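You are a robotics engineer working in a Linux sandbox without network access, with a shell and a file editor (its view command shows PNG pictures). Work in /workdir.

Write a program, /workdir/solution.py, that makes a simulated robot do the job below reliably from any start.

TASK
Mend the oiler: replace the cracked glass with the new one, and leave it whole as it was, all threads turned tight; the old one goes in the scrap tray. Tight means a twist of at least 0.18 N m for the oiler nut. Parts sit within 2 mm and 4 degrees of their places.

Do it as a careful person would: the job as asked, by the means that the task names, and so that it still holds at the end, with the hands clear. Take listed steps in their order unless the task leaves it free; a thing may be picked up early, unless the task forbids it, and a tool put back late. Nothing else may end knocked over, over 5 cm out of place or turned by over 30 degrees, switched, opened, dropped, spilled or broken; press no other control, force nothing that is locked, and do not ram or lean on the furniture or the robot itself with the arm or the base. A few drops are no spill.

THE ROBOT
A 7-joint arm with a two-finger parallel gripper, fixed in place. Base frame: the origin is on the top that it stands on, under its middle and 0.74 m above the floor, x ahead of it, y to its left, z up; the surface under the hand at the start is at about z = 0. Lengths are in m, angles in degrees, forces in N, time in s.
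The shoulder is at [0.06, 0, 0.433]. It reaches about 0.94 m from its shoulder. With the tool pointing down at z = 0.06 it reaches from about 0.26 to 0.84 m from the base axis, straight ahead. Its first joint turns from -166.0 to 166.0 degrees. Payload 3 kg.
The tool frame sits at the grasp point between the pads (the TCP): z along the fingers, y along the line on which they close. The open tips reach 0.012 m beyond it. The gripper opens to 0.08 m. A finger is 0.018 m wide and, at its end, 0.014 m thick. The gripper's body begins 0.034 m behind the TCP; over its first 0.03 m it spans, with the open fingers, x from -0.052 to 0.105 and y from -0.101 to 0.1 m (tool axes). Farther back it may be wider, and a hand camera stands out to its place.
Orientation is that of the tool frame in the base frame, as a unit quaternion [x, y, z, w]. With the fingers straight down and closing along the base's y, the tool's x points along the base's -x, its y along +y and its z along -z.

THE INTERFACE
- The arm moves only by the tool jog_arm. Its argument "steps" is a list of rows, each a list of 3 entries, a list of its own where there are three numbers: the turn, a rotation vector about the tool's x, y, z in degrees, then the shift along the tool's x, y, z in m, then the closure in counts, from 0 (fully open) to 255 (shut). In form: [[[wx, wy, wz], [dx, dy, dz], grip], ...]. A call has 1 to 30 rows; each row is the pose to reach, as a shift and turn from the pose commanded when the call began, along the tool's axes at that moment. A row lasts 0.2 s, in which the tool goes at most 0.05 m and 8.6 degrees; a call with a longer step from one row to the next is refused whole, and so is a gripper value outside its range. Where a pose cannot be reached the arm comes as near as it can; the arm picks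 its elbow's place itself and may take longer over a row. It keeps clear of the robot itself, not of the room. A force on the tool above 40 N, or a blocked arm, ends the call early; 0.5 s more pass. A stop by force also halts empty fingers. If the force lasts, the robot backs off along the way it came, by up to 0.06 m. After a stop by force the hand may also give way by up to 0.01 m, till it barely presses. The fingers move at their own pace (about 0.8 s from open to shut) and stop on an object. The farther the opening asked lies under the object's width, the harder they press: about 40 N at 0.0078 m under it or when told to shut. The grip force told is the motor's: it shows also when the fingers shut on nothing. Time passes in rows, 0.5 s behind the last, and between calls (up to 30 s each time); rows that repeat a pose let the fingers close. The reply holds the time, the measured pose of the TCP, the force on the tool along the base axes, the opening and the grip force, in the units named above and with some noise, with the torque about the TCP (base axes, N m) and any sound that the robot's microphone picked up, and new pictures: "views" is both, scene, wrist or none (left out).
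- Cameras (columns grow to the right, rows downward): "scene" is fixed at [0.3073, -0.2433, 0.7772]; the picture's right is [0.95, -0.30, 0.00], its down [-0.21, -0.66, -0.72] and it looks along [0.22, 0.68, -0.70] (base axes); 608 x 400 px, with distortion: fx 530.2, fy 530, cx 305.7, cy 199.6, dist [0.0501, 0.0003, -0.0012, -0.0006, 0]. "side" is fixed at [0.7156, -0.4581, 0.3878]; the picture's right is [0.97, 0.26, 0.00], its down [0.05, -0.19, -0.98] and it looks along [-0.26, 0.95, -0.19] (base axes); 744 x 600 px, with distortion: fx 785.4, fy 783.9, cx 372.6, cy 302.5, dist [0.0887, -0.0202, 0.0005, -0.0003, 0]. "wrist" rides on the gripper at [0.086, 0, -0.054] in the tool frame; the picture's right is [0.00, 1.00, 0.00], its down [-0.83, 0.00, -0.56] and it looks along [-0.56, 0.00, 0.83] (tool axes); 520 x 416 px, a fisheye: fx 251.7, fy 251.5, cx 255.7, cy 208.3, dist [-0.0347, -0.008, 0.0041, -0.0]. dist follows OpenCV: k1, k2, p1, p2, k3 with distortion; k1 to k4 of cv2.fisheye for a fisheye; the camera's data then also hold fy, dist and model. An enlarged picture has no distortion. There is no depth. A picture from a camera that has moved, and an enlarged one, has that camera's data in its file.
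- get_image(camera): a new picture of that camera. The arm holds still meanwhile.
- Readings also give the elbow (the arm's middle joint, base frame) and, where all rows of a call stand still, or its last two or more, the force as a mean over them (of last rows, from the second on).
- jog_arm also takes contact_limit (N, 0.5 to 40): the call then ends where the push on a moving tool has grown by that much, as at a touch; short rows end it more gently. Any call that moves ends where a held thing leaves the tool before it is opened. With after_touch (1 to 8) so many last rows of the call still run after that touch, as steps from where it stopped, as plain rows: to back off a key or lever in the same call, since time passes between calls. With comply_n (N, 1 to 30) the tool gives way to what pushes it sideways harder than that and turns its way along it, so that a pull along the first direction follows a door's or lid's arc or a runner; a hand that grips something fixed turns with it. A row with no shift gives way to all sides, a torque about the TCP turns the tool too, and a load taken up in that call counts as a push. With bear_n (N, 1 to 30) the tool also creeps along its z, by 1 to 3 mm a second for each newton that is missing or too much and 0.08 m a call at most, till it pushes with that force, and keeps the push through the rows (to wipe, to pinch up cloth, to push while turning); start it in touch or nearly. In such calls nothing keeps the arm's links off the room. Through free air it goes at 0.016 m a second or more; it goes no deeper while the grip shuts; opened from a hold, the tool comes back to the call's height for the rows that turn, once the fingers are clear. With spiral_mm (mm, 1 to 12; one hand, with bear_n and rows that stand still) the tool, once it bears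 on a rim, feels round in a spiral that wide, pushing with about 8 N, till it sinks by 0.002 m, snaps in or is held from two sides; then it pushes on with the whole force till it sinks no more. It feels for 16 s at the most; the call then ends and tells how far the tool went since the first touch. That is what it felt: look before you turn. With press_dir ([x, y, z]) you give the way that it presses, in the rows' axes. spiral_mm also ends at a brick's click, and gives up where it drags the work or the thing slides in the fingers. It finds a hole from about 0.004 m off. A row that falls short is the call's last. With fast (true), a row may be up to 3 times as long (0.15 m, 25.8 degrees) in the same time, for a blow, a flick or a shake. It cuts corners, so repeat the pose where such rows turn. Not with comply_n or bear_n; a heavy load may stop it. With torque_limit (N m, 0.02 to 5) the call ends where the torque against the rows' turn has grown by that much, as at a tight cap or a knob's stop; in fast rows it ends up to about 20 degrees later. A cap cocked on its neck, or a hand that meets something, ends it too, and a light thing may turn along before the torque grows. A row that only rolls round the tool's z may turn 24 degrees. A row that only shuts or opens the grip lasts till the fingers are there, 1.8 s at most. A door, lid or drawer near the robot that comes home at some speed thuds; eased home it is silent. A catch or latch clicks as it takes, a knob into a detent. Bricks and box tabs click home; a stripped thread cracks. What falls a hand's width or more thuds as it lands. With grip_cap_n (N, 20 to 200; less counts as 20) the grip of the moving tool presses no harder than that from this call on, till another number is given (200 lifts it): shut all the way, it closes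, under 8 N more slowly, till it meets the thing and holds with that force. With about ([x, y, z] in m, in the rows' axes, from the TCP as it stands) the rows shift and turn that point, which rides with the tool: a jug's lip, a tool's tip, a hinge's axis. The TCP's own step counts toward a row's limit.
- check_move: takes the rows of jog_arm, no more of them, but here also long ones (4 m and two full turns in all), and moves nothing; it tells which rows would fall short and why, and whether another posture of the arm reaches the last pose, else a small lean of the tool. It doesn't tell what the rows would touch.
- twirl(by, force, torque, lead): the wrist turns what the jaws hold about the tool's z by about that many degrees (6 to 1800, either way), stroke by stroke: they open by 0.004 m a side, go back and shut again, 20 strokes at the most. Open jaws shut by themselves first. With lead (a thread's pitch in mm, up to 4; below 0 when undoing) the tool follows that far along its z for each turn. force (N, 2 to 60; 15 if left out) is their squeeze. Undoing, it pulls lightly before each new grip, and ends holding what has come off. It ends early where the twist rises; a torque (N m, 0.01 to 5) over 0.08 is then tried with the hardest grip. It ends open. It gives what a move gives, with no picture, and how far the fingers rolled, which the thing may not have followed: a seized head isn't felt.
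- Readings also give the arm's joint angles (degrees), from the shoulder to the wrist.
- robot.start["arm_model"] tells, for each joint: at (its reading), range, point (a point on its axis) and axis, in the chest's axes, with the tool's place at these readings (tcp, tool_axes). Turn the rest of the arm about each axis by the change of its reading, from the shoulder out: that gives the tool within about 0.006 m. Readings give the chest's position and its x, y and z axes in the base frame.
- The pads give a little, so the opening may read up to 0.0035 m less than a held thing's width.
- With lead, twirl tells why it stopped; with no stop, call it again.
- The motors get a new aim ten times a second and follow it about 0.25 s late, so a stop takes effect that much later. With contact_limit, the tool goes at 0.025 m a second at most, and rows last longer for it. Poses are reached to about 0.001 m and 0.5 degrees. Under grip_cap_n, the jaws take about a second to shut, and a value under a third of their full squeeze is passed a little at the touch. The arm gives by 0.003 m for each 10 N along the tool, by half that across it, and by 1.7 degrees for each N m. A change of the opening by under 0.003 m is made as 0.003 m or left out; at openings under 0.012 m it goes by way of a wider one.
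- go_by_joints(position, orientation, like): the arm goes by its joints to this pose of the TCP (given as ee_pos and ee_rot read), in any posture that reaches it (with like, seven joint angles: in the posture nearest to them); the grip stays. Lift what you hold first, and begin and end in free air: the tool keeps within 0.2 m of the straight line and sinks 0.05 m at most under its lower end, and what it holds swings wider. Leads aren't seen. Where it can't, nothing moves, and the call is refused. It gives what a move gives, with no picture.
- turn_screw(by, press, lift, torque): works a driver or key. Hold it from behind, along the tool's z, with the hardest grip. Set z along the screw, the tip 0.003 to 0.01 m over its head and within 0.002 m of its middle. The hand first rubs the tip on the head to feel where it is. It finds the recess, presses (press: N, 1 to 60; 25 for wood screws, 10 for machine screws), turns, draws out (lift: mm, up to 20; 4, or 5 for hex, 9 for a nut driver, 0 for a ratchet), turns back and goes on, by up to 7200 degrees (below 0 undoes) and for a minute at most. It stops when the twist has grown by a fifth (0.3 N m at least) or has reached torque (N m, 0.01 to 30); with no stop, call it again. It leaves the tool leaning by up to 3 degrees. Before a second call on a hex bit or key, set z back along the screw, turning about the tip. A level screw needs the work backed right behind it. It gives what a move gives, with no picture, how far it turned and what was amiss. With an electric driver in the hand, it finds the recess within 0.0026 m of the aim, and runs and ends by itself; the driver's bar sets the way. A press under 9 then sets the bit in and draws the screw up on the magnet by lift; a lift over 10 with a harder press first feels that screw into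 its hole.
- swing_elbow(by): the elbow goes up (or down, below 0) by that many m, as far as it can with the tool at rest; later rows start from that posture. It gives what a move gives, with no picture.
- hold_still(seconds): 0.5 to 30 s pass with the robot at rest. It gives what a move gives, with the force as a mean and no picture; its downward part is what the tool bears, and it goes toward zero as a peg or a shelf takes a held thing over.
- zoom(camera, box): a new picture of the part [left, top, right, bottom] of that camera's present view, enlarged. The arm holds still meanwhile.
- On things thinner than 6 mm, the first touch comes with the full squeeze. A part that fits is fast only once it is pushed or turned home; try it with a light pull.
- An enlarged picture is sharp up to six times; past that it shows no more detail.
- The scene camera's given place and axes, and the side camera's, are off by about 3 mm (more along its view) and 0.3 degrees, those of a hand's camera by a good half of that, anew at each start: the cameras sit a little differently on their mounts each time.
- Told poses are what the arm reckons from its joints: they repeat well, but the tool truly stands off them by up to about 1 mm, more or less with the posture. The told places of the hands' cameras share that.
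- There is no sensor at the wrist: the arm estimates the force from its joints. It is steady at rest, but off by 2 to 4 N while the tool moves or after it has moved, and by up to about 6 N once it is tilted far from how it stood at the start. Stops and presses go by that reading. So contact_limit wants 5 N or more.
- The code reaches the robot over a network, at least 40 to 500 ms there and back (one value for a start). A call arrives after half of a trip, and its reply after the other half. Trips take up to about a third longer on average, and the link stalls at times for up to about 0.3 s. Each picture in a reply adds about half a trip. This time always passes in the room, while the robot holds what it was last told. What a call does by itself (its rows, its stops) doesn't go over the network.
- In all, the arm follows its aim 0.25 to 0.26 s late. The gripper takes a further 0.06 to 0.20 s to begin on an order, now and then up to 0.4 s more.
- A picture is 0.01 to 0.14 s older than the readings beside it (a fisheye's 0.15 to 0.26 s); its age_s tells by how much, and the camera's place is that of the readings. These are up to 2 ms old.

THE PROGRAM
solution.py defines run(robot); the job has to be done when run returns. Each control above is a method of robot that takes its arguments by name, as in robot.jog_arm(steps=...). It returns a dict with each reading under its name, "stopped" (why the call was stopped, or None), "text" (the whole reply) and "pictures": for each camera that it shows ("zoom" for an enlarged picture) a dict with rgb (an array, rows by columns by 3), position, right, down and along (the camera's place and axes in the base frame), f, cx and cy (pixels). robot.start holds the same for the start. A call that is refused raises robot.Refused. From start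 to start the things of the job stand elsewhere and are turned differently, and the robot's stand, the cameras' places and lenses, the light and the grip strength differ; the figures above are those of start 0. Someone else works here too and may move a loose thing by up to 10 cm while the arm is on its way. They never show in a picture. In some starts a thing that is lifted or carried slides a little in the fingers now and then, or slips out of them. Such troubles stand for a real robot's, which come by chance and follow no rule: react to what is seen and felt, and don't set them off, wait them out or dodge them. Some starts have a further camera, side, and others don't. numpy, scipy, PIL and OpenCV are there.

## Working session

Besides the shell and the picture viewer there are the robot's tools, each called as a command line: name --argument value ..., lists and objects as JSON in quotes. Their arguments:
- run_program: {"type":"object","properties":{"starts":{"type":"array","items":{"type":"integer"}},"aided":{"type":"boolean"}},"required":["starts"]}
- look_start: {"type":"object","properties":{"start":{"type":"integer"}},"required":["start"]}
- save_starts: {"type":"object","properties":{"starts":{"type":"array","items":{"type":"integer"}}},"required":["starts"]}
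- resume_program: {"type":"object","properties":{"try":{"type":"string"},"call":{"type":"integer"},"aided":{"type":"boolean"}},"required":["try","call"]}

Start 0 reads:
t: 0.0
ee_pos: [0.3157, 0.2545, 0.4029]
ee_rot: [0.0, 1.0, 0.0, 0.0]
force: [0.1, -0.1, 0.0]
ft_torque: [0.01, 0.01, 0.0]
width: 0.08
finger_force: 0.1
joint angles: [43.6, -31.7, 1.2, 154.0, 0.8, 57.8, 44.2]
elbow: [-0.0111, -0.065, 0.745]
chest position: [0.0002, 0.0001, 0.4332]
chest axes: [[1.0, -0.0002, 0.0], [0.0002, 1.0, 0.0], [0.0, 0.0, 1.0]]
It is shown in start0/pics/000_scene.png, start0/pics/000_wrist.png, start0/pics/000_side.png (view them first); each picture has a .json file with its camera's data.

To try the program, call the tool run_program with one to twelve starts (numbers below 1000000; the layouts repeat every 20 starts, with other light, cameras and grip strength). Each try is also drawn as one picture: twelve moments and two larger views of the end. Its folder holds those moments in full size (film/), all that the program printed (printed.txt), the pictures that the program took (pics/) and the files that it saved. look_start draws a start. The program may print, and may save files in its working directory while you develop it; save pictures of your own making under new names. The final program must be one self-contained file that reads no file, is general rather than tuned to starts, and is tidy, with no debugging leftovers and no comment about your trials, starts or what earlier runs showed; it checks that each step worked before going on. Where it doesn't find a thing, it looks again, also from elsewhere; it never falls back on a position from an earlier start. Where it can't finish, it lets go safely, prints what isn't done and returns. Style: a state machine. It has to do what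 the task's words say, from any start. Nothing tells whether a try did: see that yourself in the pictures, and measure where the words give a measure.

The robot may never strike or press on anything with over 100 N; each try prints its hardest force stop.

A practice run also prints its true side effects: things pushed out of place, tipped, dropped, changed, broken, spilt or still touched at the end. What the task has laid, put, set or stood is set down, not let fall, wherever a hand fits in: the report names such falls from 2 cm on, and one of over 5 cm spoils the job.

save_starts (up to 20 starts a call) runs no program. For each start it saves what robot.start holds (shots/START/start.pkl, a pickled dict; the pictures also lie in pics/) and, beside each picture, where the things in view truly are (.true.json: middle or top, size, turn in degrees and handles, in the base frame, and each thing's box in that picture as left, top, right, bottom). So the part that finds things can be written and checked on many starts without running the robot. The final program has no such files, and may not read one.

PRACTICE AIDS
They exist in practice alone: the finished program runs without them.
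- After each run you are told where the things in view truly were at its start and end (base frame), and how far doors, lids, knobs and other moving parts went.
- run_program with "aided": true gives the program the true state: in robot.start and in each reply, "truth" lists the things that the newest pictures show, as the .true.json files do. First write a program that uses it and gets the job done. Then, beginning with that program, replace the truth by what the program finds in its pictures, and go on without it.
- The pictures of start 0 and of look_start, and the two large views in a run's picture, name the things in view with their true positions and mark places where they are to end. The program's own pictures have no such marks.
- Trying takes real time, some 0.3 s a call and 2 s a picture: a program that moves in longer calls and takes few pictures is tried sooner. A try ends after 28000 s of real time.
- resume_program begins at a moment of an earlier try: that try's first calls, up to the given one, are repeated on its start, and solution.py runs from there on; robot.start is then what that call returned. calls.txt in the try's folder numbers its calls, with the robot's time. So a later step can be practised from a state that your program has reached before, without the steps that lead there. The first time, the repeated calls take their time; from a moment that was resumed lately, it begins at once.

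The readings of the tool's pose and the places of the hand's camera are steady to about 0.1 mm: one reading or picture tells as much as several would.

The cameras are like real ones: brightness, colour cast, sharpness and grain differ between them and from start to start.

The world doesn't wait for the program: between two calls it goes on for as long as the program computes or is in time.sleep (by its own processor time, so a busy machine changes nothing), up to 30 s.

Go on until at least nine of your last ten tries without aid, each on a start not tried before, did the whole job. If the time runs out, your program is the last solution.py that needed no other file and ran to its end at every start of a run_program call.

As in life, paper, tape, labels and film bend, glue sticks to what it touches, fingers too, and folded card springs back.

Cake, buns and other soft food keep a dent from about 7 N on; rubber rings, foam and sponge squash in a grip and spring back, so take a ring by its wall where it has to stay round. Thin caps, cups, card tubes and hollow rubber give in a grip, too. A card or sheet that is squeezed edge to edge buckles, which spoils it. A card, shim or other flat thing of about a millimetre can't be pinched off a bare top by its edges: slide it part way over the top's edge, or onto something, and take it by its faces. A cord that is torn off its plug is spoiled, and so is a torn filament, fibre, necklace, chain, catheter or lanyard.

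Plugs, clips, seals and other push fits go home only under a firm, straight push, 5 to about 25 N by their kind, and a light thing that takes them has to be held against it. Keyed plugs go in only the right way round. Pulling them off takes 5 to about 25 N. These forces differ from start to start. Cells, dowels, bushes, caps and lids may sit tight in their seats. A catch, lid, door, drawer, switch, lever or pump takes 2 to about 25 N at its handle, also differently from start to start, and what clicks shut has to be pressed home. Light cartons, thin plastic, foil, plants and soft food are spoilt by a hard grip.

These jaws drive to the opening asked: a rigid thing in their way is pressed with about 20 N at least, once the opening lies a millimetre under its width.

```bash
cd /workdir; ls -laR . | head -50; cat start0/pics/*.json; nproc; free -g; python3 -c "import cv2, scipy, numpy; print(cv2.__version__, scipy.__version__, numpy.__version__)"; pip list 2>/dev/null
```

```text
.:
total 16
drwxr-xr-x  4 agent agent 4096 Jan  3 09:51 .
drwxr-xr-x 22 root  root  4096 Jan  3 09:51 ..
drwxr-xr-x  2 agent agent 4096 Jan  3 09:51 pics
drwxr-xr-x  3 agent agent 4096 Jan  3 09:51 start0

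./pics:
total 8
drwxr-xr-x 2 agent agent 4096 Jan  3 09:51 .
drwxr-xr-x 4 agent agent 4096 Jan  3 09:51 ..

./start0:
total 12
drwxr-xr-x 3 agent agent 4096 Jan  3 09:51 .
drwxr-xr-x 4 agent agent 4096 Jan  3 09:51 ..
drwxr-xr-x 2 agent agent 4096 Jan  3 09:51 pics

./start0/pics:
total 1112
drwxr-xr-x 2 agent agent   4096 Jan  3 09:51 .
drwxr-xr-x 3 agent agent   4096 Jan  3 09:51 ..
-rw-r--r-- 1 agent agent    277 Jan  1  1970 000_scene.json
-rw-r--r-- 1 agent agent 288652 Jan  1  1970 000_scene.png
-rw-r--r-- 1 agent agent    277 Jan  1  1970 000_side.json
-rw-r--r-- 1 agent agent 524126 Jan  1  1970 000_side.png
-rw-r--r-- 1 agent agent    268 Jan  1  1970 000_wrist.json
-rw-r--r-- 1 agent agent 300966 Jan  1  1970 000_wrist.png
{"position": [0.3073, -0.2433, 0.7772], "right": [0.9525, -0.3044, 0.0], "down": [-0.2122, -0.6641, -0.7169], "along": [0.2182, 0.6828, -0.6972], "f": 530.2, "cx": 305.7, "cy": 199.6, "fy": 530.0, "dist": [0.0501, 0.0003, -0.0012, -0.0006, 0], "model": "radial", "age_s": 0.08}{"position": [0.7156, -0.4581, 0.3878], "right": [0.9654, 0.2607, 0.0], "down": [0.0508, -0.1882, -0.9808], "along": [-0.2557, 0.9469, -0.1949], "f": 785.4, "cx": 372.6, "cy": 302.5, "fy": 783.9, "dist": [0.0887, -0.0202, 0.0005, -0.0003, 0], "model": "radial", "age_s": 0.088}{"position": [0.2306, 0.2557, 0.457], "right": [-0.0007, 1.0, -0.0017], "down": [0.8275, 0.0015, 0.5615], "along": [0.5615, -0.001, -0.8275], "f": 251.7, "cx": 255.7, "cy": 208.3, "fy": 251.5, "dist": [-0.0347, -0.008, 0.0041, -0.0], "model": "fisheye", "age_s": 0.25}2
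               total        used        free      shared  buff/cache   available
Mem:               3           0           3           0           0           3
Swap:              0           0           0
4.12.0 1.16.1 2.3.5
```

View /workdir/start0/pics/000_scene.png

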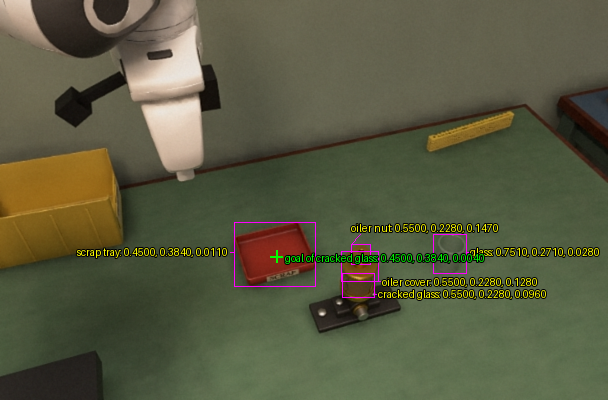

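View /workdir/start0/pics/000_wrist.png

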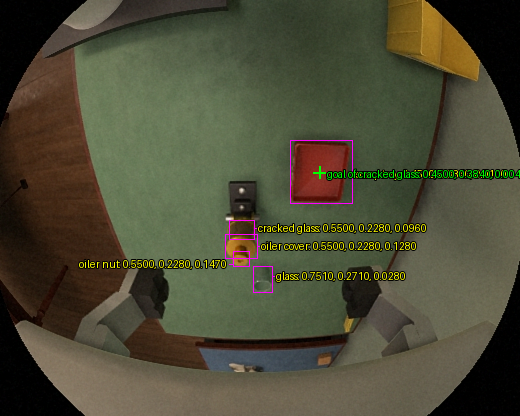

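View /workdir/start0/pics/000_side.png

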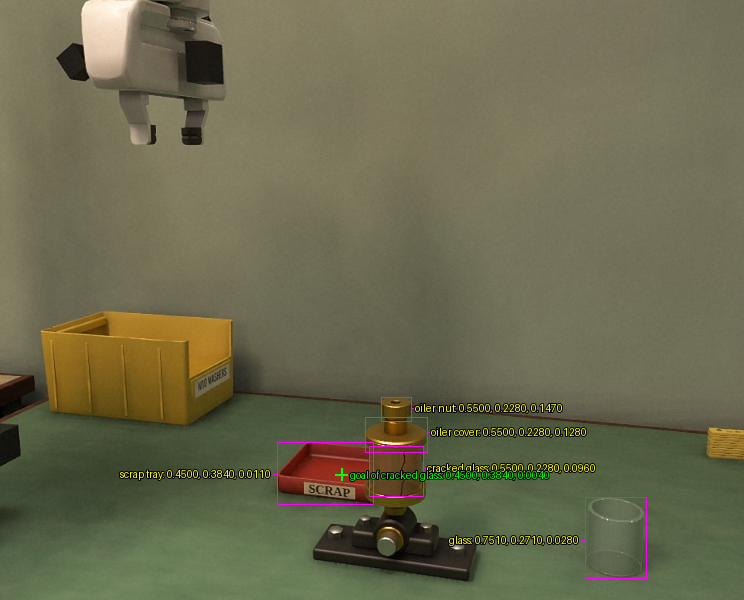

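save_starts --starts '[0,1,2,3,4,5,6,7,8,9,10,11,12,13,14,15,16,17,18,19]'

```text
shots/0: start.pkl, pics/000_scene.true.json, pics/000_wrist.true.json, pics/000_side.true.json
shots/1: start.pkl, pics/000_scene.true.json, pics/000_wrist.true.json, pics/000_side.true.json
shots/2: start.pkl, pics/000_scene.true.json, pics/000_wrist.true.json, pics/000_side.true.json
shots/3: start.pkl, pics/000_scene.true.json, pics/000_wrist.true.json, pics/000_side.true.json
shots/4: start.pkl, pics/000_scene.true.json, pics/000_wrist.true.json, pics/000_side.true.json
shots/5: start.pkl, pics/000_scene.true.json, pics/000_wrist.true.json, pics/000_side.true.json
shots/6: start.pkl, pics/000_scene.true.json, pics/000_wrist.true.json, pics/000_side.true.json
shots/7: start.pkl, pics/000_scene.true.json, pics/000_wrist.true.json, pics/000_side.true.json
shots/8: start.pkl, pics/000_scene.true.json, pics/000_wrist.true.json, pics/000_side.true.json
shots/9: start.pkl, pics/000_scene.true.json, pics/000_wrist.true.json, pics/000_side.true.json
shots/10: start.pkl, pics/000_scene.true.json, pics/000_wrist.true.json, pics/000_side.true.json
shots/11: start.pkl, pics/000_scene.true.json, pics/000_wrist.true.json, pics/000_side.true.json
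shots/12: start.pkl, pics/000_scene.true.json, pics/000_wrist.true.json, pics/000_side.true.json
shots/13: start.pkl, pics/000_scene.true.json, pics/000_wrist.true.json, pics/000_side.true.json
shots/14: start.pkl, pics/000_scene.true.json, pics/000_wrist.true.json, pics/000_side.true.json
shots/15: start.pkl, pics/000_scene.true.json, pics/000_wrist.true.json, pics/000_side.true.json
shots/16: start.pkl, pics/000_scene.true.json, pics/000_wrist.true.json, pics/000_side.true.json
shots/17: start.pkl, pics/000_scene.true.json, pics/000_wrist.true.json, pics/000_side.true.json
shots/18: start.pkl, pics/000_scene.true.json, pics/000_wrist.true.json, pics/000_side.true.json
shots/19: start.pkl, pics/000_scene.true.json, pics/000_wrist.true.json, pics/000_side.true.json
```

```bash
cd /workdir; ls shots/0 shots/0/pics; cat shots/0/pics/*.true.json; python3 -c "
import pickle
s=pickle.load(open('shots/0/start.pkl','rb'))
for k,v in s.items():
    if k=='pictures':
        for c,p in v.items(): print(c,{a:(b if a!='rgb' else b.shape) for a,b in p.items()})
    else: print(k,':',v)
"
```

```text
shots/0:
pics
start.pkl

shots/0/pics:
000_scene.json
000_scene.png
000_scene.true.json
000_side.json
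000_side.png
000_side.true.json
000_wrist.json
000_wrist.png
000_wrist.true.json
{"time_s": 0.0, "things": [{"name": "glass", "centre": [0.751, 0.271, 0.028], "size": [0.05, 0.05, 0.055], "yaw": -65.0, "tilt": 0, "foot_top_z": [0.0, 0.055], "box": [433, 234, 466, 273]}, {"name": "oiler cover", "centre": [0.55, 0.228, 0.128], "size": [0.058, 0.058, 0.022], "yaw": 0.0, "tilt": 0, "foot_top_z": [0.117, 0.139], "box": [341, 251, 378, 281]}, {"name": "oiler nut", "centre": [0.55, 0.228, 0.147], "size": [0.028, 0.028, 0.016], "yaw": 0.0, "tilt": 0, "foot_top_z": [0.139, 0.155], "box": [351, 244, 370, 264]}, {"name": "cracked glass", "centre": [0.55, 0.228, 0.096], "size": [0.05, 0.05, 0.055], "yaw": 0.0, "tilt": 0, "foot_top_z": [0.068, 0.123], "box": [342, 273, 374, 297]}, {"name": "scrap tray", "top": [0.45, 0.384, 0.004], "size": [0.12, 0.1], "yaw": 0.0}, {"name": "scrap tray", "centre": [0.45, 0.384, 0.011], "size": [0.13, 0.11, 0.022], "yaw": 0.0, "tilt": 0, "foot_top_z": [0.0, 0.022], "box": [234, 222, 315, 286]}]}{"time_s": 0.0, "things": [{"name": "glass", "centre": [0.751, 0.271, 0.028], "size": [0.05, 0.05, 0.055], "yaw": -65.0, "tilt": 0, "foot_top_z": [0.0, 0.055], "box": [585, 497, 646, 578]}, {"name": "oiler cover", "centre": [0.55, 0.228, 0.128], "size": [0.058, 0.058, 0.022], "yaw": 0.0, "tilt": 0, "foot_top_z": [0.117, 0.139], "box": [365, 417, 427, 452]}, {"name": "oiler nut", "centre": [0.55, 0.228, 0.147], "size": [0.028, 0.028, 0.016], "yaw": 0.0, "tilt": 0, "foot_top_z": [0.139, 0.155], "box": [381, 397, 411, 421]}, {"name": "cracked glass", "centre": [0.55, 0.228, 0.096], "size": [0.05, 0.05, 0.055], "yaw": 0.0, "tilt": 0, "foot_top_z": [0.068, 0.123], "box": [369, 446, 423, 496]}, {"name": "scrap tray", "top": [0.45, 0.384, 0.004], "size": [0.12, 0.1],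 "yaw": 0.0}, {"name": "scrap tray", "centre": [0.45, 0.384, 0.011], "size": [0.13, 0.11, 0.022], "yaw": 0.0, "tilt": 0, "foot_top_z": [0.0, 0.022], "box": [277, 442, 373, 504]}]}{"time_s": 0.0, "things": [{"name": "glass", "centre": [0.751, 0.271, 0.028], "size": [0.05, 0.05, 0.055], "yaw": -65.0, "tilt": 0, "foot_top_z": [0.0, 0.055], "box": [253, 266, 272, 292]}, {"name": "oiler cover", "centre": [0.55, 0.228, 0.128], "size": [0.058, 0.058, 0.022], "yaw": 0.0, "tilt": 0, "foot_top_z": [0.117, 0.139], "box": [225, 234, 257, 258]}, {"name": "oiler nut", "centre": [0.55, 0.228, 0.147], "size": [0.028, 0.028, 0.016], "yaw": 0.0, "tilt": 0, "foot_top_z": [0.139, 0.155], "box": [233, 251, 249, 266]}, {"name": "cracked glass", "centre": [0.55, 0.228, 0.096], "size": [0.05, 0.05, 0.055], "yaw": 0.0, "tilt": 0, "foot_top_z": [0.068, 0.123], "box": [229, 220, 254, 239]}, {"name": "scrap tray", "top": [0.45, 0.384, 0.004], "size": [0.12, 0.1], "yaw": 0.0}, {"name": "scrap tray", "centre": [0.45, 0.384, 0.011], "size": [0.13, 0.11, 0.022], "yaw": 0.0, "tilt": 0, "foot_top_z": [0.0, 0.022], "box": [290, 140, 352, 203]}]}stopped : None
text : t: 0.0
ee_pos: [0.3157, 0.2545, 0.4029]
ee_rot: [0.0, 1.0, 0.0, 0.0]
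force: [0.1, -0.1, 0.0]
ft_torque: [0.01, 0.01, 0.0]
width: 0.08
finger_force: 0.1
joint angles: [43.6, -31.7, 1.2, 154.0, 0.8, 57.8, 44.2]
elbow: [-0.0111, -0.065, 0.745]
chest position: [0.0002, 0.0001, 0.4332]
chest axes: [[1.0, -0.0002, 0.0], [0.0002, 1.0, 0.0], [0.0, 0.0, 1.0]]
t : 0.0
ee_pos : [0.3157, 0.2545, 0.4029]
ee_rot : [0.0, 1.0, 0.0, 0.0]
force : [0.1, -0.1, 0.0]
ft_torque : [0.01, 0.01, 0.0]
width : 0.08
finger_force : 0.1
joint angles : [43.6, -31.7, 1.2, 154.0, 0.8, 57.8, 44.2]
elbow : [-0.0111, -0.065, 0.745]
chest position : [0.0002, 0.0001, 0.4332]
chest axes : [[1.0, -0.0002, 0.0], [0.0002, 1.0, 0.0], [0.0, 0.0, 1.0]]
scene {'position': array([ 0.3073, -0.2433,  0.7772]), 'right': array([ 0.9525, -0.3044,  0.    ]), 'down': array([-0.2122, -0.6641, -0.7169]), 'along': array([ 0.2182,  0.6828, -0.6972]), 'f': 530.2, 'cx': 305.7, 'cy': 199.6, 'fy': 530.0, 'dist': array([ 0.0501,  0.0003, -0.0012, -0.0006,  0.    ]), 'model': 'radial', 'age_s': 0.08, 'rgb': (400, 608, 3)}
wrist {'position': array([0.2306, 0.2557, 0.457 ]), 'right': array([-7.0e-04,  1.0e+00, -1.7e-03]), 'down': array([0.8275, 0.0015, 0.5615]), 'along': array([ 0.5615, -0.001 , -0.8275]), 'f': 251.7, 'cx': 255.7, 'cy': 208.3, 'fy': 251.5, 'dist': array([-0.0347, -0.008 ,  0.0041, -0.    ]), 'model': 'fisheye', 'age_s': 0.25, 'rgb': (416, 520, 3)}
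side {'position': array([ 0.7156, -0.4581,  0.3878]), 'right': array([0.9654, 0.2607, 0.    ]), 'down': array([ 0.0508, -0.1882, -0.9808]), 'along': array([-0.2557,  0.9469, -0.1949]), 'f': 785.4, 'cx': 372.6, 'cy': 302.5, 'fy': 783.9, 'dist': array([ 0.0887, -0.0202,  0.0005, -0.0003,  0.    ]), 'model': 'radial', 'age_s': 0.088, 'rgb': (600, 744, 3)}
arm_model : {'at': [43.6, -31.7, 1.22, 153.95, 0.75, 57.77, 44.22], 'range': [[-164.0, 164.0], [-99.0, 99.0], [-164.0, 164.0], [6.0, 174.0], [-164.0, 164.0], [-33.0, 179.0], [-209.0, 119.0]], 'point': [[0.06, 0.0, 0.0], [0.06, 0.0, 0.0], [-0.0602, -0.1145, 0.2689], [-0.0106, -0.0649, 0.3122], [0.2528, 0.1932, 0.1771], [0.2528, 0.1932, 0.1771], [0.3158, 0.2545, 0.07]], 'axis': [[0.0, 0.0, 1.0], [-0.6897, 0.7241, 0.0], [-0.3805, -0.3624, 0.8508], [-0.7026, 0.7115, -0.0112], [0.6059, 0.59, -0.5337], [-0.6976, 0.7164, -0.0001], [-0.0002, -0.0003, -1.0]], 'slides': [False, False, False, False, False, False, False], 'tcp': [0.3158, 0.2545, -0.03], 'tool_axes': [[-1.0, -0.0003, 0.0002], [-0.0003, 1.0, -0.0003], [-0.0002, -0.0003, -1.0]]}
```

```bash
cd /workdir; python3 -c "
import pickle,json,glob
for i in range(20):
    s=pickle.load(open(f'shots/{i}/start.pkl','rb'))
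    print('==',i,s['ee_pos'],s['ee_rot'],{c:(p['rgb'].shape,p['position'],p['f']) for c,p in s['pictures'].items()})
    T={}
    for f in glob.glob(f'shots/{i}/pics/*.true.json'):
        d=json.load(open(f))
        for t in (d if isinstance(d,list) else d.get('things',d)):
            T.setdefault(t['name'],[t,[]])[1].append(f.split('_')[-1][:5])
    for k,(t,c) in T.items(): print('   ',{a:b for a,b in t.items() if a!='box'},c)
" | cut -c1-260
```

```text
== 0 [0.3157, 0.2545, 0.4029] [0.0, 1.0, 0.0, 0.0] {'scene': ((400, 608, 3), array([ 0.3073, -0.2433,  0.7772]), 530.2), 'wrist': ((416, 520, 3), array([0.2306, 0.2557, 0.457 ]), 251.7), 'side': ((600, 744, 3), array([ 0.7156, -0.4581,  0.3878]), 785.4)}
    {'name': 'glass', 'centre': [0.751, 0.271, 0.028], 'size': [0.05, 0.05, 0.055], 'yaw': -65.0, 'tilt': 0, 'foot_top_z': [0.0, 0.055]} ['wrist', 'side.', 'scene']
    {'name': 'oiler cover', 'centre': [0.55, 0.228, 0.128], 'size': [0.058, 0.058, 0.022], 'yaw': 0.0, 'tilt': 0, 'foot_top_z': [0.117, 0.139]} ['wrist', 'side.', 'scene']
    {'name': 'oiler nut', 'centre': [0.55, 0.228, 0.147], 'size': [0.028, 0.028, 0.016], 'yaw': 0.0, 'tilt': 0, 'foot_top_z': [0.139, 0.155]} ['wrist', 'side.', 'scene']
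    {'name': 'cracked glass', 'centre': [0.55, 0.228, 0.096], 'size': [0.05, 0.05, 0.055], 'yaw': 0.0, 'tilt': 0, 'foot_top_z': [0.068, 0.123]} ['wrist', 'side.', 'scene']
    {'name': 'scrap tray', 'top': [0.45, 0.384, 0.004], 'size': [0.12, 0.1], 'yaw': 0.0} ['wrist', 'wrist', 'side.', 'side.', 'scene', 'scene']
== 1 [0.2158, 0.419, 0.4355] [0.0, 1.0, 0.0, 0.0] {'scene': ((400, 608, 3), array([0.8157, 0.532 , 0.8403]), 422.7), 'wrist': ((416, 520, 3), array([0.1311, 0.42  , 0.4899]), 251.7), 'side': ((600, 744, 3), array([-0.3556,  0.4982,  0.3988]), 732.0)}
    {'name': 'glass', 'centre': [0.5, 0.297, 0.028], 'size': [0.05, 0.05, 0.055], 'yaw': 47.0, 'tilt': 0, 'foot_top_z': [0.0, 0.055]} ['wrist', 'side.', 'scene']
    {'name': 'oiler cover', 'centre': [0.409, 0.369, 0.128], 'size': [0.058, 0.058, 0.022], 'yaw': -135.0, 'tilt': 0, 'foot_top_z': [0.117, 0.139]} ['wrist', 'side.', 'scene']
    {'name': 'oiler nut', 'centre': [0.409, 0.369, 0.147], 'size': [0.028, 0.028, 0.016], 'yaw': -135.0, 'tilt': 0, 'foot_top_z': [0.139, 0.155]} ['wrist', 'side.', 'scene']
    {'name': 'cracked glass', 'centre': [0.409, 0.369, 0.096], 'size': [0.05, 0.05, 0.055], 'yaw': -135.0, 'tilt': 0, 'foot_top_z': [0.068, 0.123]} ['wrist', 'side.', 'scene']
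    {'name': 'scrap tray', 'top': [0.436, 0.519, 0.004], 'size': [0.12, 0.1], 'yaw': -172.0} ['wrist', 'side.', 'scene']
== 2 [0.3915, 0.2873, 0.3571] [0.002, 1.0, 0.001, -0.002] {'scene': ((400, 608, 3), array([ 0.2271, -0.5156,  0.6403]), 530.2), 'wrist': ((416, 520, 3), array([0.3069, 0.2888, 0.412 ]), 251.7), 'side': ((600, 744, 3), array([ 1.4881, -0.2572,  0.4628]), 797.6)
    {'name': 'glass', 'centre': [0.727, 0.184, 0.028], 'size': [0.05, 0.05, 0.055], 'yaw': 72.0, 'tilt': 0, 'foot_top_z': [0.0, 0.055]} ['wrist', 'side.', 'scene']
    {'name': 'oiler cover', 'centre': [0.55, 0.178, 0.128], 'size': [0.058, 0.058, 0.022], 'yaw': 0.0, 'tilt': 0, 'foot_top_z': [0.117, 0.139]} ['wrist', 'side.', 'scene']
    {'name': 'oiler nut', 'centre': [0.55, 0.178, 0.147], 'size': [0.028, 0.028, 0.016], 'yaw': 0.0, 'tilt': 0, 'foot_top_z': [0.139, 0.155]} ['wrist', 'side.', 'scene']
    {'name': 'cracked glass', 'centre': [0.55, 0.178, 0.096], 'size': [0.05, 0.05, 0.055], 'yaw': 0.0, 'tilt': 0, 'foot_top_z': [0.068, 0.123]} ['wrist', 'side.', 'scene']
    {'name': 'scrap tray', 'top': [0.302, 0.209, 0.004], 'size': [0.12, 0.1], 'yaw': 28.0} ['wrist', 'wrist', 'side.', 'side.', 'scene', 'scene']
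== 3 [0.2805, 0.3814, 0.3698] [0.0, 1.0, 0.0, 0.0] {'scene': ((400, 608, 3), array([ 0.6322, -0.2214,  0.79  ]), 469.1), 'wrist': ((416, 520, 3), array([0.196 , 0.3825, 0.4245]), 251.7), 'side': ((600, 744, 3), array([1.056 , 0.0769, 0.4466]), 710.0)}
    {'name': 'glass', 'centre': [0.42, 0.271, 0.028], 'size': [0.05, 0.05, 0.055], 'yaw': 115.0, 'tilt': 0, 'foot_top_z': [0.0, 0.055]} ['wrist', 'side.', 'scene']
    {'name': 'oiler cover', 'centre': [0.5, 0.178, 0.128], 'size': [0.058, 0.058, 0.022], 'yaw': 0.0, 'tilt': 0, 'foot_top_z': [0.117, 0.139]} ['wrist', 'side.', 'scene']
    {'name': 'oiler nut', 'centre': [0.5, 0.178, 0.147], 'size': [0.028, 0.028, 0.016], 'yaw': 0.0, 'tilt': 0, 'foot_top_z': [0.139, 0.155]} ['wrist', 'side.', 'scene']
    {'name': 'cracked glass', 'centre': [0.5, 0.178, 0.096], 'size': [0.05, 0.05, 0.055], 'yaw': 0.0, 'tilt': 0, 'foot_top_z': [0.068, 0.123]} ['wrist', 'side.', 'scene']
    {'name': 'scrap tray', 'top': [0.345, 0.088, 0.004], 'size': [0.12, 0.1], 'yaw': -15.0} ['wrist', 'side.', 'scene']
    {'name': 'parts bin', 'centre': [0.02, 0.528, 0.063], 'size': [0.15, 0.235, 0.125], 'yaw': 88.0, 'tilt': 0, 'foot_top_z': [0.0, 0.125], 'handles': [[0.135, 0.524, 0.065]]} ['wrist', 'side.', 'scene']
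== 4 [0.2735, 0.4725, 0.4139] [0.0, 1.0, 0.0, 0.0] {'scene': ((400, 608, 3), array([0.9391, 0.3454, 0.8536]), 530.2), 'wrist': ((416, 520, 3), array([0.1891, 0.4736, 0.4687]), 251.7), 'side': ((600, 744, 3), array([1.5304, 0.078 , 0.6116]), 797.6)}
    {'name': 'glass', 'centre': [0.551, -0.015, 0.028], 'size': [0.05, 0.05, 0.055], 'yaw': 128.0, 'tilt': 0, 'foot_top_z': [0.0, 0.055]} ['wrist', 'side.', 'scene']
    {'name': 'oiler cover', 'centre': [0.55, 0.178, 0.128], 'size': [0.058, 0.058, 0.022], 'yaw': 0.0, 'tilt': 0, 'foot_top_z': [0.117, 0.139]} ['wrist', 'side.', 'scene']
    {'name': 'oiler nut', 'centre': [0.55, 0.178, 0.147], 'size': [0.028, 0.028, 0.016], 'yaw': 0.0, 'tilt': 0, 'foot_top_z': [0.139, 0.155]} ['wrist', 'side.', 'scene']
    {'name': 'cracked glass', 'centre': [0.55, 0.178, 0.096], 'size': [0.05, 0.05, 0.055], 'yaw': 0.0, 'tilt': 0, 'foot_top_z': [0.068, 0.123]} ['wrist', 'side.', 'scene']
    {'name': 'scrap tray', 'top': [0.473, 0.316, 0.004], 'size': [0.12, 0.1], 'yaw': -2.0} ['wrist', 'side.', 'scene']
    {'name': 'parts bin', 'centre': [0.07, 0.528, 0.063], 'size': [0.15, 0.235, 0.125], 'yaw': 88.0, 'tilt': 0, 'foot_top_z': [0.0, 0.125], 'handles': [[0.184, 0.524, 0.065]]} ['wrist', 'side.', 'scene']
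== 5 [0.0213, 0.4944, 0.3656] [0.0, 1.0, 0.0, 0.0] {'scene': ((400, 608, 3), array([0.0072, 1.1803, 0.6889]), 530.2), 'wrist': ((416, 520, 3), array([-0.0635,  0.4956,  0.4203]), 251.7), 'side': ((600, 744, 3), array([-0.683 ,  1.2148,  0.519 ]), 797.6)}
    {'name': 'glass', 'centre': [0.329, 0.236, 0.028], 'size': [0.05, 0.05, 0.055], 'yaw': 49.0, 'tilt': 0, 'foot_top_z': [0.0, 0.055]} ['wrist', 'side.', 'scene']
    {'name': 'oiler cover', 'centre': [0.409, 0.369, 0.128], 'size': [0.058, 0.058, 0.022], 'yaw': -135.0, 'tilt': 0, 'foot_top_z': [0.117, 0.139]} ['wrist', 'side.', 'scene']
    {'name': 'oiler nut', 'centre': [0.409, 0.369, 0.147], 'size': [0.028, 0.028, 0.016], 'yaw': -135.0, 'tilt': 0, 'foot_top_z': [0.139, 0.155]} ['wrist', 'side.', 'scene']
    {'name': 'cracked glass', 'centre': [0.409, 0.369, 0.096], 'size': [0.05, 0.05, 0.055], 'yaw': -135.0, 'tilt': 0, 'foot_top_z': [0.068, 0.123]} ['wrist', 'side.', 'scene']
    {'name': 'scrap tray', 'top': [0.548, 0.542, 0.004], 'size': [0.12, 0.1], 'yaw': -100.0} ['wrist', 'side.', 'scene']
== 6 [0.2141, 0.4927, 0.3545] [0.001, 1.0, 0.0, 0.0] {'scene': ((400, 608, 3), array([-0.4036,  0.1714,  0.7657]), 523.9), 'wrist': ((416, 520, 3), array([0.1294, 0.494 , 0.4089]), 251.7), 'side': ((600, 744, 3), array([0.8604, 0.1836, 0.4079]), 797.6)}
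    {'name': 'glass', 'centre': [0.302, 0.504, 0.028], 'size': [0.05, 0.05, 0.055], 'yaw': 34.0, 'tilt': 0, 'foot_top_z': [0.0, 0.055]} ['wrist', 'side.', 'scene']
    {'name': 'oiler cover', 'centre': [0.157, 0.479, 0.128], 'size': [0.058, 0.058, 0.022], 'yaw': 45.0, 'tilt': 0, 'foot_top_z': [0.117, 0.139]} ['wrist', 'side.', 'scene']
    {'name': 'oiler nut', 'centre': [0.157, 0.479, 0.147], 'size': [0.028, 0.028, 0.016], 'yaw': 45.0, 'tilt': 0, 'foot_top_z': [0.139, 0.155]} ['wrist', 'side.', 'scene']
    {'name': 'cracked glass', 'centre': [0.157, 0.479, 0.096], 'size': [0.05, 0.05, 0.055], 'yaw': 45.0, 'tilt': 0, 'foot_top_z': [0.068, 0.123]} ['wrist', 'side.', 'scene']
    {'name': 'scrap tray', 'top': [0.104, 0.305, 0.004], 'size': [0.12, 0.1], 'yaw': 40.0} ['wrist', 'wrist', 'side.', 'side.', 'scene', 'scene']
== 7 [0.4164, 0.2205, 0.4191] [0.0, 1.0, -0.001, -0.001] {'scene': ((400, 608, 3), array([-0.0581,  0.5368,  0.7399]), 530.2), 'wrist': ((416, 520, 3), array([0.332 , 0.2219, 0.4739]), 251.7), 'side': ((600, 744, 3), array([1.0147, 0.8286, 0.4242]), 648.0)}
    {'name': 'glass', 'centre': [0.538, 0.36, 0.028], 'size': [0.05, 0.05, 0.055], 'yaw': -76.0, 'tilt': 0, 'foot_top_z': [0.0, 0.055]} ['wrist', 'side.', 'scene']
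    {'name': 'oiler cover', 'centre': [0.479, 0.228, 0.128], 'size': [0.058, 0.058, 0.022], 'yaw': -135.0, 'tilt': 0, 'foot_top_z': [0.117, 0.139]} ['wrist', 'side.', 'scene']
    {'name': 'oiler nut', 'centre': [0.479, 0.228, 0.147], 'size': [0.028, 0.028, 0.016], 'yaw': -135.0, 'tilt': 0, 'foot_top_z': [0.139, 0.155]} ['wrist', 'side.', 'scene']
    {'name': 'cracked glass', 'centre': [0.479, 0.228, 0.096], 'size': [0.05, 0.05, 0.055], 'yaw': -135.0, 'tilt': 0, 'foot_top_z': [0.068, 0.123]} ['wrist', 'side.', 'scene']
    {'name': 'scrap tray', 'top': [0.671, 0.305, 0.004], 'size': [0.12, 0.1], 'yaw': -162.0} ['wrist', 'side.', 'scene']
== 8 [0.2719, 0.4015, 0.3373] [-0.001, 1.0, 0.0, 0.0] {'scene': ((400, 608, 3), array([-0.4262,  1.0026,  0.8693]), 530.2), 'wrist': ((416, 520, 3), array([0.1873, 0.4025, 0.3918]), 251.7), 'side': ((600, 744, 3), array([-0.0834,  1.0781,  0.3553]), 797.6)}
    {'name': 'glass', 'centre': [0.264, 0.389, 0.028], 'size': [0.05, 0.05, 0.055], 'yaw': -93.0, 'tilt': 0, 'foot_top_z': [0.0, 0.055]} ['wrist', 'side.', 'scene']
    {'name': 'oiler cover', 'centre': [0.409, 0.369, 0.128], 'size': [0.058, 0.058, 0.022], 'yaw': -135.0, 'tilt': 0, 'foot_top_z': [0.117, 0.139]} ['wrist', 'side.', 'scene']
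    {'name': 'oiler nut', 'centre': [0.409, 0.369, 0.147], 'size': [0.028, 0.028, 0.016], 'yaw': -135.0, 'tilt': 0, 'foot_top_z': [0.139, 0.155]} ['wrist', 'side.', 'scene']
    {'name': 'cracked glass', 'centre': [0.409, 0.369, 0.096], 'size': [0.05, 0.05, 0.055], 'yaw': -135.0, 'tilt': 0, 'foot_top_z': [0.068, 0.123]} ['wrist', 'side.', 'scene']
    {'name': 'scrap tray', 'top': [0.51, 0.533, 0.004], 'size': [0.12, 0.1], 'yaw': -137.0} ['wrist', 'wrist', 'side.', 'side.', 'scene', 'scene']
== 9 [0.4356, 0.0428, 0.3737] [0.0, 1.0, 0.0, 0.0] {'scene': ((400, 608, 3), array([-0.1102,  0.6554,  0.8046]), 530.2), 'wrist': ((416, 520, 3), array([0.3509, 0.0436, 0.4284]), 251.7), 'side': ((600, 744, 3), array([0.3389, 1.0487, 0.4922]), 797.6)}
    {'name': 'glass', 'centre': [0.239, 0.239, 0.028], 'size': [0.05, 0.05, 0.055], 'yaw': -33.0, 'tilt': 0, 'foot_top_z': [0.0, 0.055]} ['wrist', 'side.', 'scene']
    {'name': 'oiler cover', 'centre': [0.409, 0.298, 0.128], 'size': [0.058, 0.058, 0.022], 'yaw': -135.0, 'tilt': 0, 'foot_top_z': [0.117, 0.139]} ['wrist', 'side.', 'scene']
    {'name': 'oiler nut', 'centre': [0.409, 0.298, 0.147], 'size': [0.028, 0.028, 0.016], 'yaw': -135.0, 'tilt': 0, 'foot_top_z': [0.139, 0.155]} ['wrist', 'side.', 'scene']
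    {'name': 'cracked glass', 'centre': [0.409, 0.298, 0.096], 'size': [0.05, 0.05, 0.055], 'yaw': -135.0, 'tilt': 0, 'foot_top_z': [0.068, 0.123]} ['wrist', 'side.', 'scene']
    {'name': 'scrap tray', 'top': [0.613, 0.337, 0.004], 'size': [0.12, 0.1], 'yaw': -98.0} ['wrist', 'side.', 'scene']
== 10 [-0.0986, 0.4621, 0.3489] [0.0, 1.0, 0.002, 0.001] {'scene': ((400, 608, 3), array([0.3737, 0.8756, 0.9193]), 497.9), 'wrist': ((416, 520, 3), array([-0.1831,  0.4632,  0.4035]), 251.7), 'side': ((600, 744, 3), array([-0.647 ,  0.6837,  0.3614]), 797.6)}
    {'name': 'glass', 'centre': [0.189, 0.335, 0.028], 'size': [0.05, 0.05, 0.055], 'yaw': -76.0, 'tilt': 0, 'foot_top_z': [0.0, 0.055]} ['wrist', 'side.', 'scene']
    {'name': 'oiler cover', 'centre': [0.197, 0.44, 0.128], 'size': [0.058, 0.058, 0.022], 'yaw': -135.0, 'tilt': 0, 'foot_top_z': [0.117, 0.139]} ['wrist', 'side.', 'scene']
    {'name': 'oiler nut', 'centre': [0.197, 0.44, 0.147], 'size': [0.028, 0.028, 0.016], 'yaw': -135.0, 'tilt': 0, 'foot_top_z': [0.139, 0.155]} ['wrist', 'side.', 'scene']
    {'name': 'cracked glass', 'centre': [0.197, 0.44, 0.096], 'size': [0.05, 0.05, 0.055], 'yaw': -135.0, 'tilt': 0, 'foot_top_z': [0.068, 0.123]} ['wrist', 'side.', 'scene']
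    {'name': 'scrap tray', 'top': [0.41, 0.447, 0.004], 'size': [0.12, 0.1], 'yaw': -125.0} ['wrist', 'side.', 'scene']
== 11 [0.1829, 0.4166, 0.3321] [0.001, 1.0, -0.001, -0.001] {'scene': ((400, 608, 3), array([0.0029, 1.1681, 0.6904]), 421.7), 'wrist': ((416, 520, 3), array([0.0983, 0.4178, 0.387 ]), 251.7), 'side': ((600, 744, 3), array([-0.7355,  0.966 ,  0.6717]), 797.6)}
    {'name': 'glass', 'centre': [0.339, 0.603, 0.028], 'size': [0.05, 0.05, 0.055], 'yaw': 173.0, 'tilt': 0, 'foot_top_z': [0.0, 0.055]} ['wrist', 'side.', 'scene']
    {'name': 'oiler cover', 'centre': [0.228, 0.55, 0.128], 'size': [0.058, 0.058, 0.022], 'yaw': -90.0, 'tilt': 0, 'foot_top_z': [0.117, 0.139]} ['wrist', 'side.', 'scene']
    {'name': 'oiler nut', 'centre': [0.228, 0.55, 0.147], 'size': [0.028, 0.028, 0.016], 'yaw': -90.0, 'tilt': 0, 'foot_top_z': [0.139, 0.155]} ['wrist', 'side.', 'scene']
    {'name': 'cracked glass', 'centre': [0.228, 0.55, 0.096], 'size': [0.05, 0.05, 0.055], 'yaw': -90.0, 'tilt': 0, 'foot_top_z': [0.068, 0.123]} ['wrist', 'side.', 'scene']
    {'name': 'scrap tray', 'top': [0.203, 0.752, 0.004], 'size': [0.12, 0.1], 'yaw': -69.0} ['wrist', 'side.', 'scene']
== 12 [-0.2032, 0.4683, 0.4293] [-0.001, 1.0, 0.0, -0.001] {'scene': ((400, 608, 3), array([0.0809, 1.2927, 0.641 ]), 401.4), 'wrist': ((416, 520, 3), array([-0.2875,  0.4693,  0.4843]), 251.7), 'side': ((600, 744, 3), array([-0.5571,  1.0331,  0.4897]), 741.0
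    {'name': 'glass', 'centre': [0.33, 0.545, 0.028], 'size': [0.05, 0.05, 0.055], 'yaw': 72.0, 'tilt': 0, 'foot_top_z': [0.0, 0.055]} ['wrist', 'side.', 'scene']
    {'name': 'oiler cover', 'centre': [0.128, 0.55, 0.128], 'size': [0.058, 0.058, 0.022], 'yaw': -90.0, 'tilt': 0, 'foot_top_z': [0.117, 0.139]} ['wrist', 'side.', 'scene']
    {'name': 'oiler nut', 'centre': [0.128, 0.55, 0.147], 'size': [0.028, 0.028, 0.016], 'yaw': -90.0, 'tilt': 0, 'foot_top_z': [0.139, 0.155]} ['wrist', 'side.', 'scene']
    {'name': 'cracked glass', 'centre': [0.128, 0.55, 0.096], 'size': [0.05, 0.05, 0.055], 'yaw': -90.0, 'tilt': 0, 'foot_top_z': [0.068, 0.123]} ['wrist', 'side.', 'scene']
    {'name': 'scrap tray', 'top': [0.129, 0.783, 0.004], 'size': [0.12, 0.1], 'yaw': -73.0} ['wrist', 'side.', 'scene']
== 13 [0.4194, 0.0769, 0.419] [0.0, 1.0, 0.0, -0.001] {'scene': ((400, 608, 3), array([0.3531, 0.6069, 0.7646]), 530.2), 'wrist': ((416, 520, 3), array([0.3349, 0.0781, 0.4737]), 251.7), 'side': ((600, 744, 3), array([ 1.2569, -0.1888,  0.4881]), 598.4)}
    {'name': 'glass', 'centre': [0.686, 0.124, 0.028], 'size': [0.05, 0.05, 0.055], 'yaw': -3.0, 'tilt': 0, 'foot_top_z': [0.0, 0.055]} ['wrist', 'side.', 'scene']
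    {'name': 'oiler cover', 'centre': [0.55, 0.072, 0.128], 'size': [0.058, 0.058, 0.022], 'yaw': 180.0, 'tilt': 0, 'foot_top_z': [0.117, 0.139]} ['wrist', 'side.', 'scene']
    {'name': 'oiler nut', 'centre': [0.55, 0.072, 0.147], 'size': [0.028, 0.028, 0.016], 'yaw': 180.0, 'tilt': 0, 'foot_top_z': [0.139, 0.155]} ['wrist', 'side.', 'scene']
    {'name': 'cracked glass', 'centre': [0.55, 0.072, 0.096], 'size': [0.05, 0.05, 0.055], 'yaw': 180.0, 'tilt': 0, 'foot_top_z': [0.068, 0.123]} ['wrist', 'side.', 'scene']
    {'name': 'scrap tray', 'top': [0.727, 0.006, 0.004], 'size': [0.12, 0.1], 'yaw': -178.0} ['wrist', 'side.', 'scene']
== 14 [0.5161, 0.1813, 0.3963] [0.001, 1.0, 0.0, 0.0] {'scene': ((400, 608, 3), array([ 0.6943, -0.1103,  0.8068]), 530.2), 'wrist': ((416, 520, 3), array([0.4314, 0.1824, 0.451 ]), 251.7), 'side': ((600, 744, 3), array([ 1.4187, -0.0345,  0.5202]), 797.6)}
    {'name': 'glass', 'centre': [0.593, 0.304, 0.028], 'size': [0.05, 0.05, 0.055], 'yaw': 34.0, 'tilt': 0, 'foot_top_z': [0.0, 0.055]} ['wrist', 'side.', 'scene']
    {'name': 'oiler cover', 'centre': [0.55, 0.178, 0.128], 'size': [0.058, 0.058, 0.022], 'yaw': 0.0, 'tilt': 0, 'foot_top_z': [0.117, 0.139]} ['wrist', 'side.', 'scene']
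    {'name': 'oiler nut', 'centre': [0.55, 0.178, 0.147], 'size': [0.028, 0.028, 0.016], 'yaw': 0.0, 'tilt': 0, 'foot_top_z': [0.139, 0.155]} ['wrist', 'side.', 'scene']
    {'name': 'cracked glass', 'centre': [0.55, 0.178, 0.096], 'size': [0.05, 0.05, 0.055], 'yaw': 0.0, 'tilt': 0, 'foot_top_z': [0.068, 0.123]} ['wrist', 'side.', 'scene']
    {'name': 'scrap tray', 'top': [0.435, 0.309, 0.004], 'size': [0.12, 0.1], 'yaw': -35.0} ['wrist', 'wrist', 'side.', 'side.', 'scene', 'scene']
== 15 [0.38, 0.3758, 0.3984] [0.0, 1.0, 0.0, 0.0] {'scene': ((400, 608, 3), array([ 0.5855, -0.1787,  0.8192]), 509.7), 'wrist': ((416, 520, 3), array([0.2953, 0.377 , 0.453 ]), 251.7), 'side': ((600, 744, 3), array([ 0.2225, -0.4844,  0.4453]), 725.3)}
    {'name': 'glass', 'centre': [0.522, 0.289, 0.028], 'size': [0.05, 0.05, 0.055], 'yaw': -117.0, 'tilt': 0, 'foot_top_z': [0.0, 0.055]} ['wrist', 'side.', 'scene']
    {'name': 'oiler cover', 'centre': [0.55, 0.178, 0.128], 'size': [0.058, 0.058, 0.022], 'yaw': 0.0, 'tilt': 0, 'foot_top_z': [0.117, 0.139]} ['wrist', 'side.', 'scene']
    {'name': 'oiler nut', 'centre': [0.55, 0.178, 0.147], 'size': [0.028, 0.028, 0.016], 'yaw': 0.0, 'tilt': 0, 'foot_top_z': [0.139, 0.155]} ['wrist', 'side.', 'scene']
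    {'name': 'cracked glass', 'centre': [0.55, 0.178, 0.096], 'size': [0.05, 0.05, 0.055], 'yaw': 0.0, 'tilt': 0, 'foot_top_z': [0.068, 0.123]} ['wrist', 'side.', 'scene']
    {'name': 'scrap tray', 'top': [0.303, 0.225, 0.004], 'size': [0.12, 0.1], 'yaw': -21.0} ['wrist', 'wrist', 'side.', 'side.', 'scene', 'scene']
== 16 [0.53, 0.0564, 0.3411] [-0.001, 1.0, 0.0, -0.001] {'scene': ((400, 608, 3), array([-0.3531,  0.4353,  0.5902]), 445.4), 'wrist': ((416, 520, 3), array([0.4455, 0.0575, 0.3959]), 251.7), 'side': ((600, 744, 3), array([-0.0487, -0.8115,  0.539 ]), 797.6)}
    {'name': 'glass', 'centre': [0.485, 0.322, 0.028], 'size': [0.05, 0.05, 0.055], 'yaw': -35.0, 'tilt': 0, 'foot_top_z': [0.0, 0.055]} ['wrist', 'side.', 'scene']
    {'name': 'oiler cover', 'centre': [0.45, 0.178, 0.128], 'size': [0.058, 0.058, 0.022], 'yaw': 0.0, 'tilt': 0, 'foot_top_z': [0.117, 0.139]} ['wrist', 'side.', 'scene']
    {'name': 'oiler nut', 'centre': [0.45, 0.178, 0.147], 'size': [0.028, 0.028, 0.016], 'yaw': 0.0, 'tilt': 0, 'foot_top_z': [0.139, 0.155]} ['wrist', 'side.', 'scene']
    {'name': 'cracked glass', 'centre': [0.45, 0.178, 0.096], 'size': [0.05, 0.05, 0.055], 'yaw': 0.0, 'tilt': 0, 'foot_top_z': [0.068, 0.123]} ['wrist', 'side.', 'scene']
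    {'name': 'scrap tray', 'top': [0.248, 0.261, 0.004], 'size': [0.12, 0.1], 'yaw': 12.0} ['wrist', 'side.', 'scene']
== 17 [0.2052, 0.3167, 0.378] [0.001, 1.0, 0.0, 0.0] {'scene': ((400, 608, 3), array([0.9429, 0.3816, 0.7663]), 430.1), 'wrist': ((416, 520, 3), array([0.1207, 0.3179, 0.4327]), 251.7), 'side': ((600, 744, 3), array([ 0.6024, -0.5077,  0.4481]), 797.6)}
    {'name': 'glass', 'centre': [0.664, 0.2, 0.028], 'size': [0.05, 0.05, 0.055], 'yaw': 78.0, 'tilt': 0, 'foot_top_z': [0.0, 0.055]} ['wrist', 'side.', 'scene']
    {'name': 'oiler cover', 'centre': [0.55, 0.128, 0.128], 'size': [0.058, 0.058, 0.022], 'yaw': 0.0, 'tilt': 0, 'foot_top_z': [0.117, 0.139]} ['wrist', 'side.', 'scene']
    {'name': 'oiler nut', 'centre': [0.55, 0.128, 0.147], 'size': [0.028, 0.028, 0.016], 'yaw': 0.0, 'tilt': 0, 'foot_top_z': [0.139, 0.155]} ['wrist', 'side.', 'scene']
    {'name': 'cracked glass', 'centre': [0.55, 0.128, 0.096], 'size': [0.05, 0.05, 0.055], 'yaw': 0.0, 'tilt': 0, 'foot_top_z': [0.068, 0.123]} ['wrist', 'side.', 'scene']
    {'name': 'scrap tray', 'top': [0.433, 0.285, 0.004], 'size': [0.12, 0.1], 'yaw': 9.0} ['wrist', 'wrist', 'side.', 'side.', 'scene', 'scene']
    {'name': 'parts bin', 'centre': [0.07, 0.478, 0.063], 'size': [0.15, 0.235, 0.125], 'yaw': 88.0, 'tilt': 0, 'foot_top_z': [0.0, 0.125], 'handles': [[0.185, 0.474, 0.065]]} ['wrist', 'side.', 'scene']
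== 18 [0.3497, 0.3381, 0.3799] [-0.001, 1.0, 0.0, 0.0] {'scene': ((400, 608, 3), array([0.3864, 0.9691, 0.7348]), 498.1), 'wrist': ((416, 520, 3), array([0.2649, 0.3393, 0.4344]), 251.7), 'side': ((600, 744, 3), array([ 0.5293, -0.2861,  0.3639]), 791.2)}
    {'name': 'glass', 'centre': [0.411, 0.508, 0.028], 'size': [0.05, 0.05, 0.055], 'yaw': -135.0, 'tilt': 0, 'foot_top_z': [0.0, 0.055]} ['wrist', 'side.', 'scene']
    {'name': 'oiler cover', 'centre': [0.227, 0.48, 0.128], 'size': [0.058, 0.058, 0.022], 'yaw': 45.0, 'tilt': 0, 'foot_top_z': [0.117, 0.139]} ['wrist', 'side.', 'scene']
    {'name': 'oiler nut', 'centre': [0.227, 0.48, 0.147], 'size': [0.028, 0.028, 0.016], 'yaw': 45.0, 'tilt': 0, 'foot_top_z': [0.139, 0.155]} ['wrist', 'side.', 'scene']
    {'name': 'cracked glass', 'centre': [0.227, 0.48, 0.096], 'size': [0.05, 0.05, 0.055], 'yaw': 45.0, 'tilt': 0, 'foot_top_z': [0.068, 0.123]} ['wrist', 'side.', 'scene']
    {'name': 'scrap tray', 'top': [0.069, 0.471, 0.004], 'size': [0.12, 0.1], 'yaw': 47.0} ['wrist', 'side.', 'scene']
== 19 [0.0358, 0.4525, 0.3947] [-0.001, 1.0, 0.001, 0.0] {'scene': ((400, 608, 3), array([0.3534, 0.8144, 0.7106]), 443.8), 'wrist': ((416, 520, 3), array([-0.049 ,  0.4535,  0.4494]), 251.7), 'side': ((600, 744, 3), array([0.7541, 0.2083, 0.4452]), 692.5)}
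    {'name': 'glass', 'centre': [0.09, 0.553, 0.028], 'size': [0.05, 0.05, 0.055], 'yaw': -9.0, 'tilt': 0, 'foot_top_z': [0.0, 0.055]} ['wrist', 'side.', 'scene']
    {'name': 'oiler cover', 'centre': [0.228, 0.409, 0.128], 'size': [0.058, 0.058, 0.022], 'yaw': 45.0, 'tilt': 0, 'foot_top_z': [0.117, 0.139]} ['wrist', 'side.', 'scene']
    {'name': 'oiler nut', 'centre': [0.228, 0.409, 0.147], 'size': [0.028, 0.028, 0.016], 'yaw': 45.0, 'tilt': 0, 'foot_top_z': [0.139, 0.155]} ['wrist', 'side.', 'scene']
    {'name': 'cracked glass', 'centre': [0.228, 0.409, 0.096], 'size': [0.05, 0.05, 0.055], 'yaw': 45.0, 'tilt': 0, 'foot_top_z': [0.068, 0.123]} ['wrist', 'side.', 'scene']
    {'name': 'scrap tray', 'top': [0.075, 0.302, 0.004], 'size': [0.12, 0.1], 'yaw': 44.0} ['wrist', 'wrist', 'side.', 'side.', 'scene', 'scene']
```

```bash
cd /workdir; mkdir -p w; cat > w/mont.py <<'E'
import pickle,cv2,numpy as np,sys
for cam,cols,n in (('scene',3,9),('wrist',4,12),('side',3,6)):
    ims=[]
    for i in range(20):
        s=pickle.load(open(f'shots/{i}/start.pkl','rb'))
        im=s['pictures'][cam]['rgb'][:,:,::-1].copy()
        cv2.putText(im,str(i),(5,25),0,0.9,(255,255,255),2)
        ims.append(im)
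    for k in range(0,20,n):
        part=ims[k:k+n]
        while len(part)%cols: part.append(np.zeros_like(ims[0]))
        cv2.imwrite(f'w/m_{cam}_{k}.png',np.vstack([np.hstack(part[j:j+cols]) for j in range(0,len(part),cols)]))
E
python3 w/mont.py; ls w
```

```text
m_scene_0.png
m_scene_18.png
m_scene_9.png
m_side_0.png
m_side_12.png
m_side_18.png
m_side_6.png
m_wrist_0.png
m_wrist_12.png
mont.py
```

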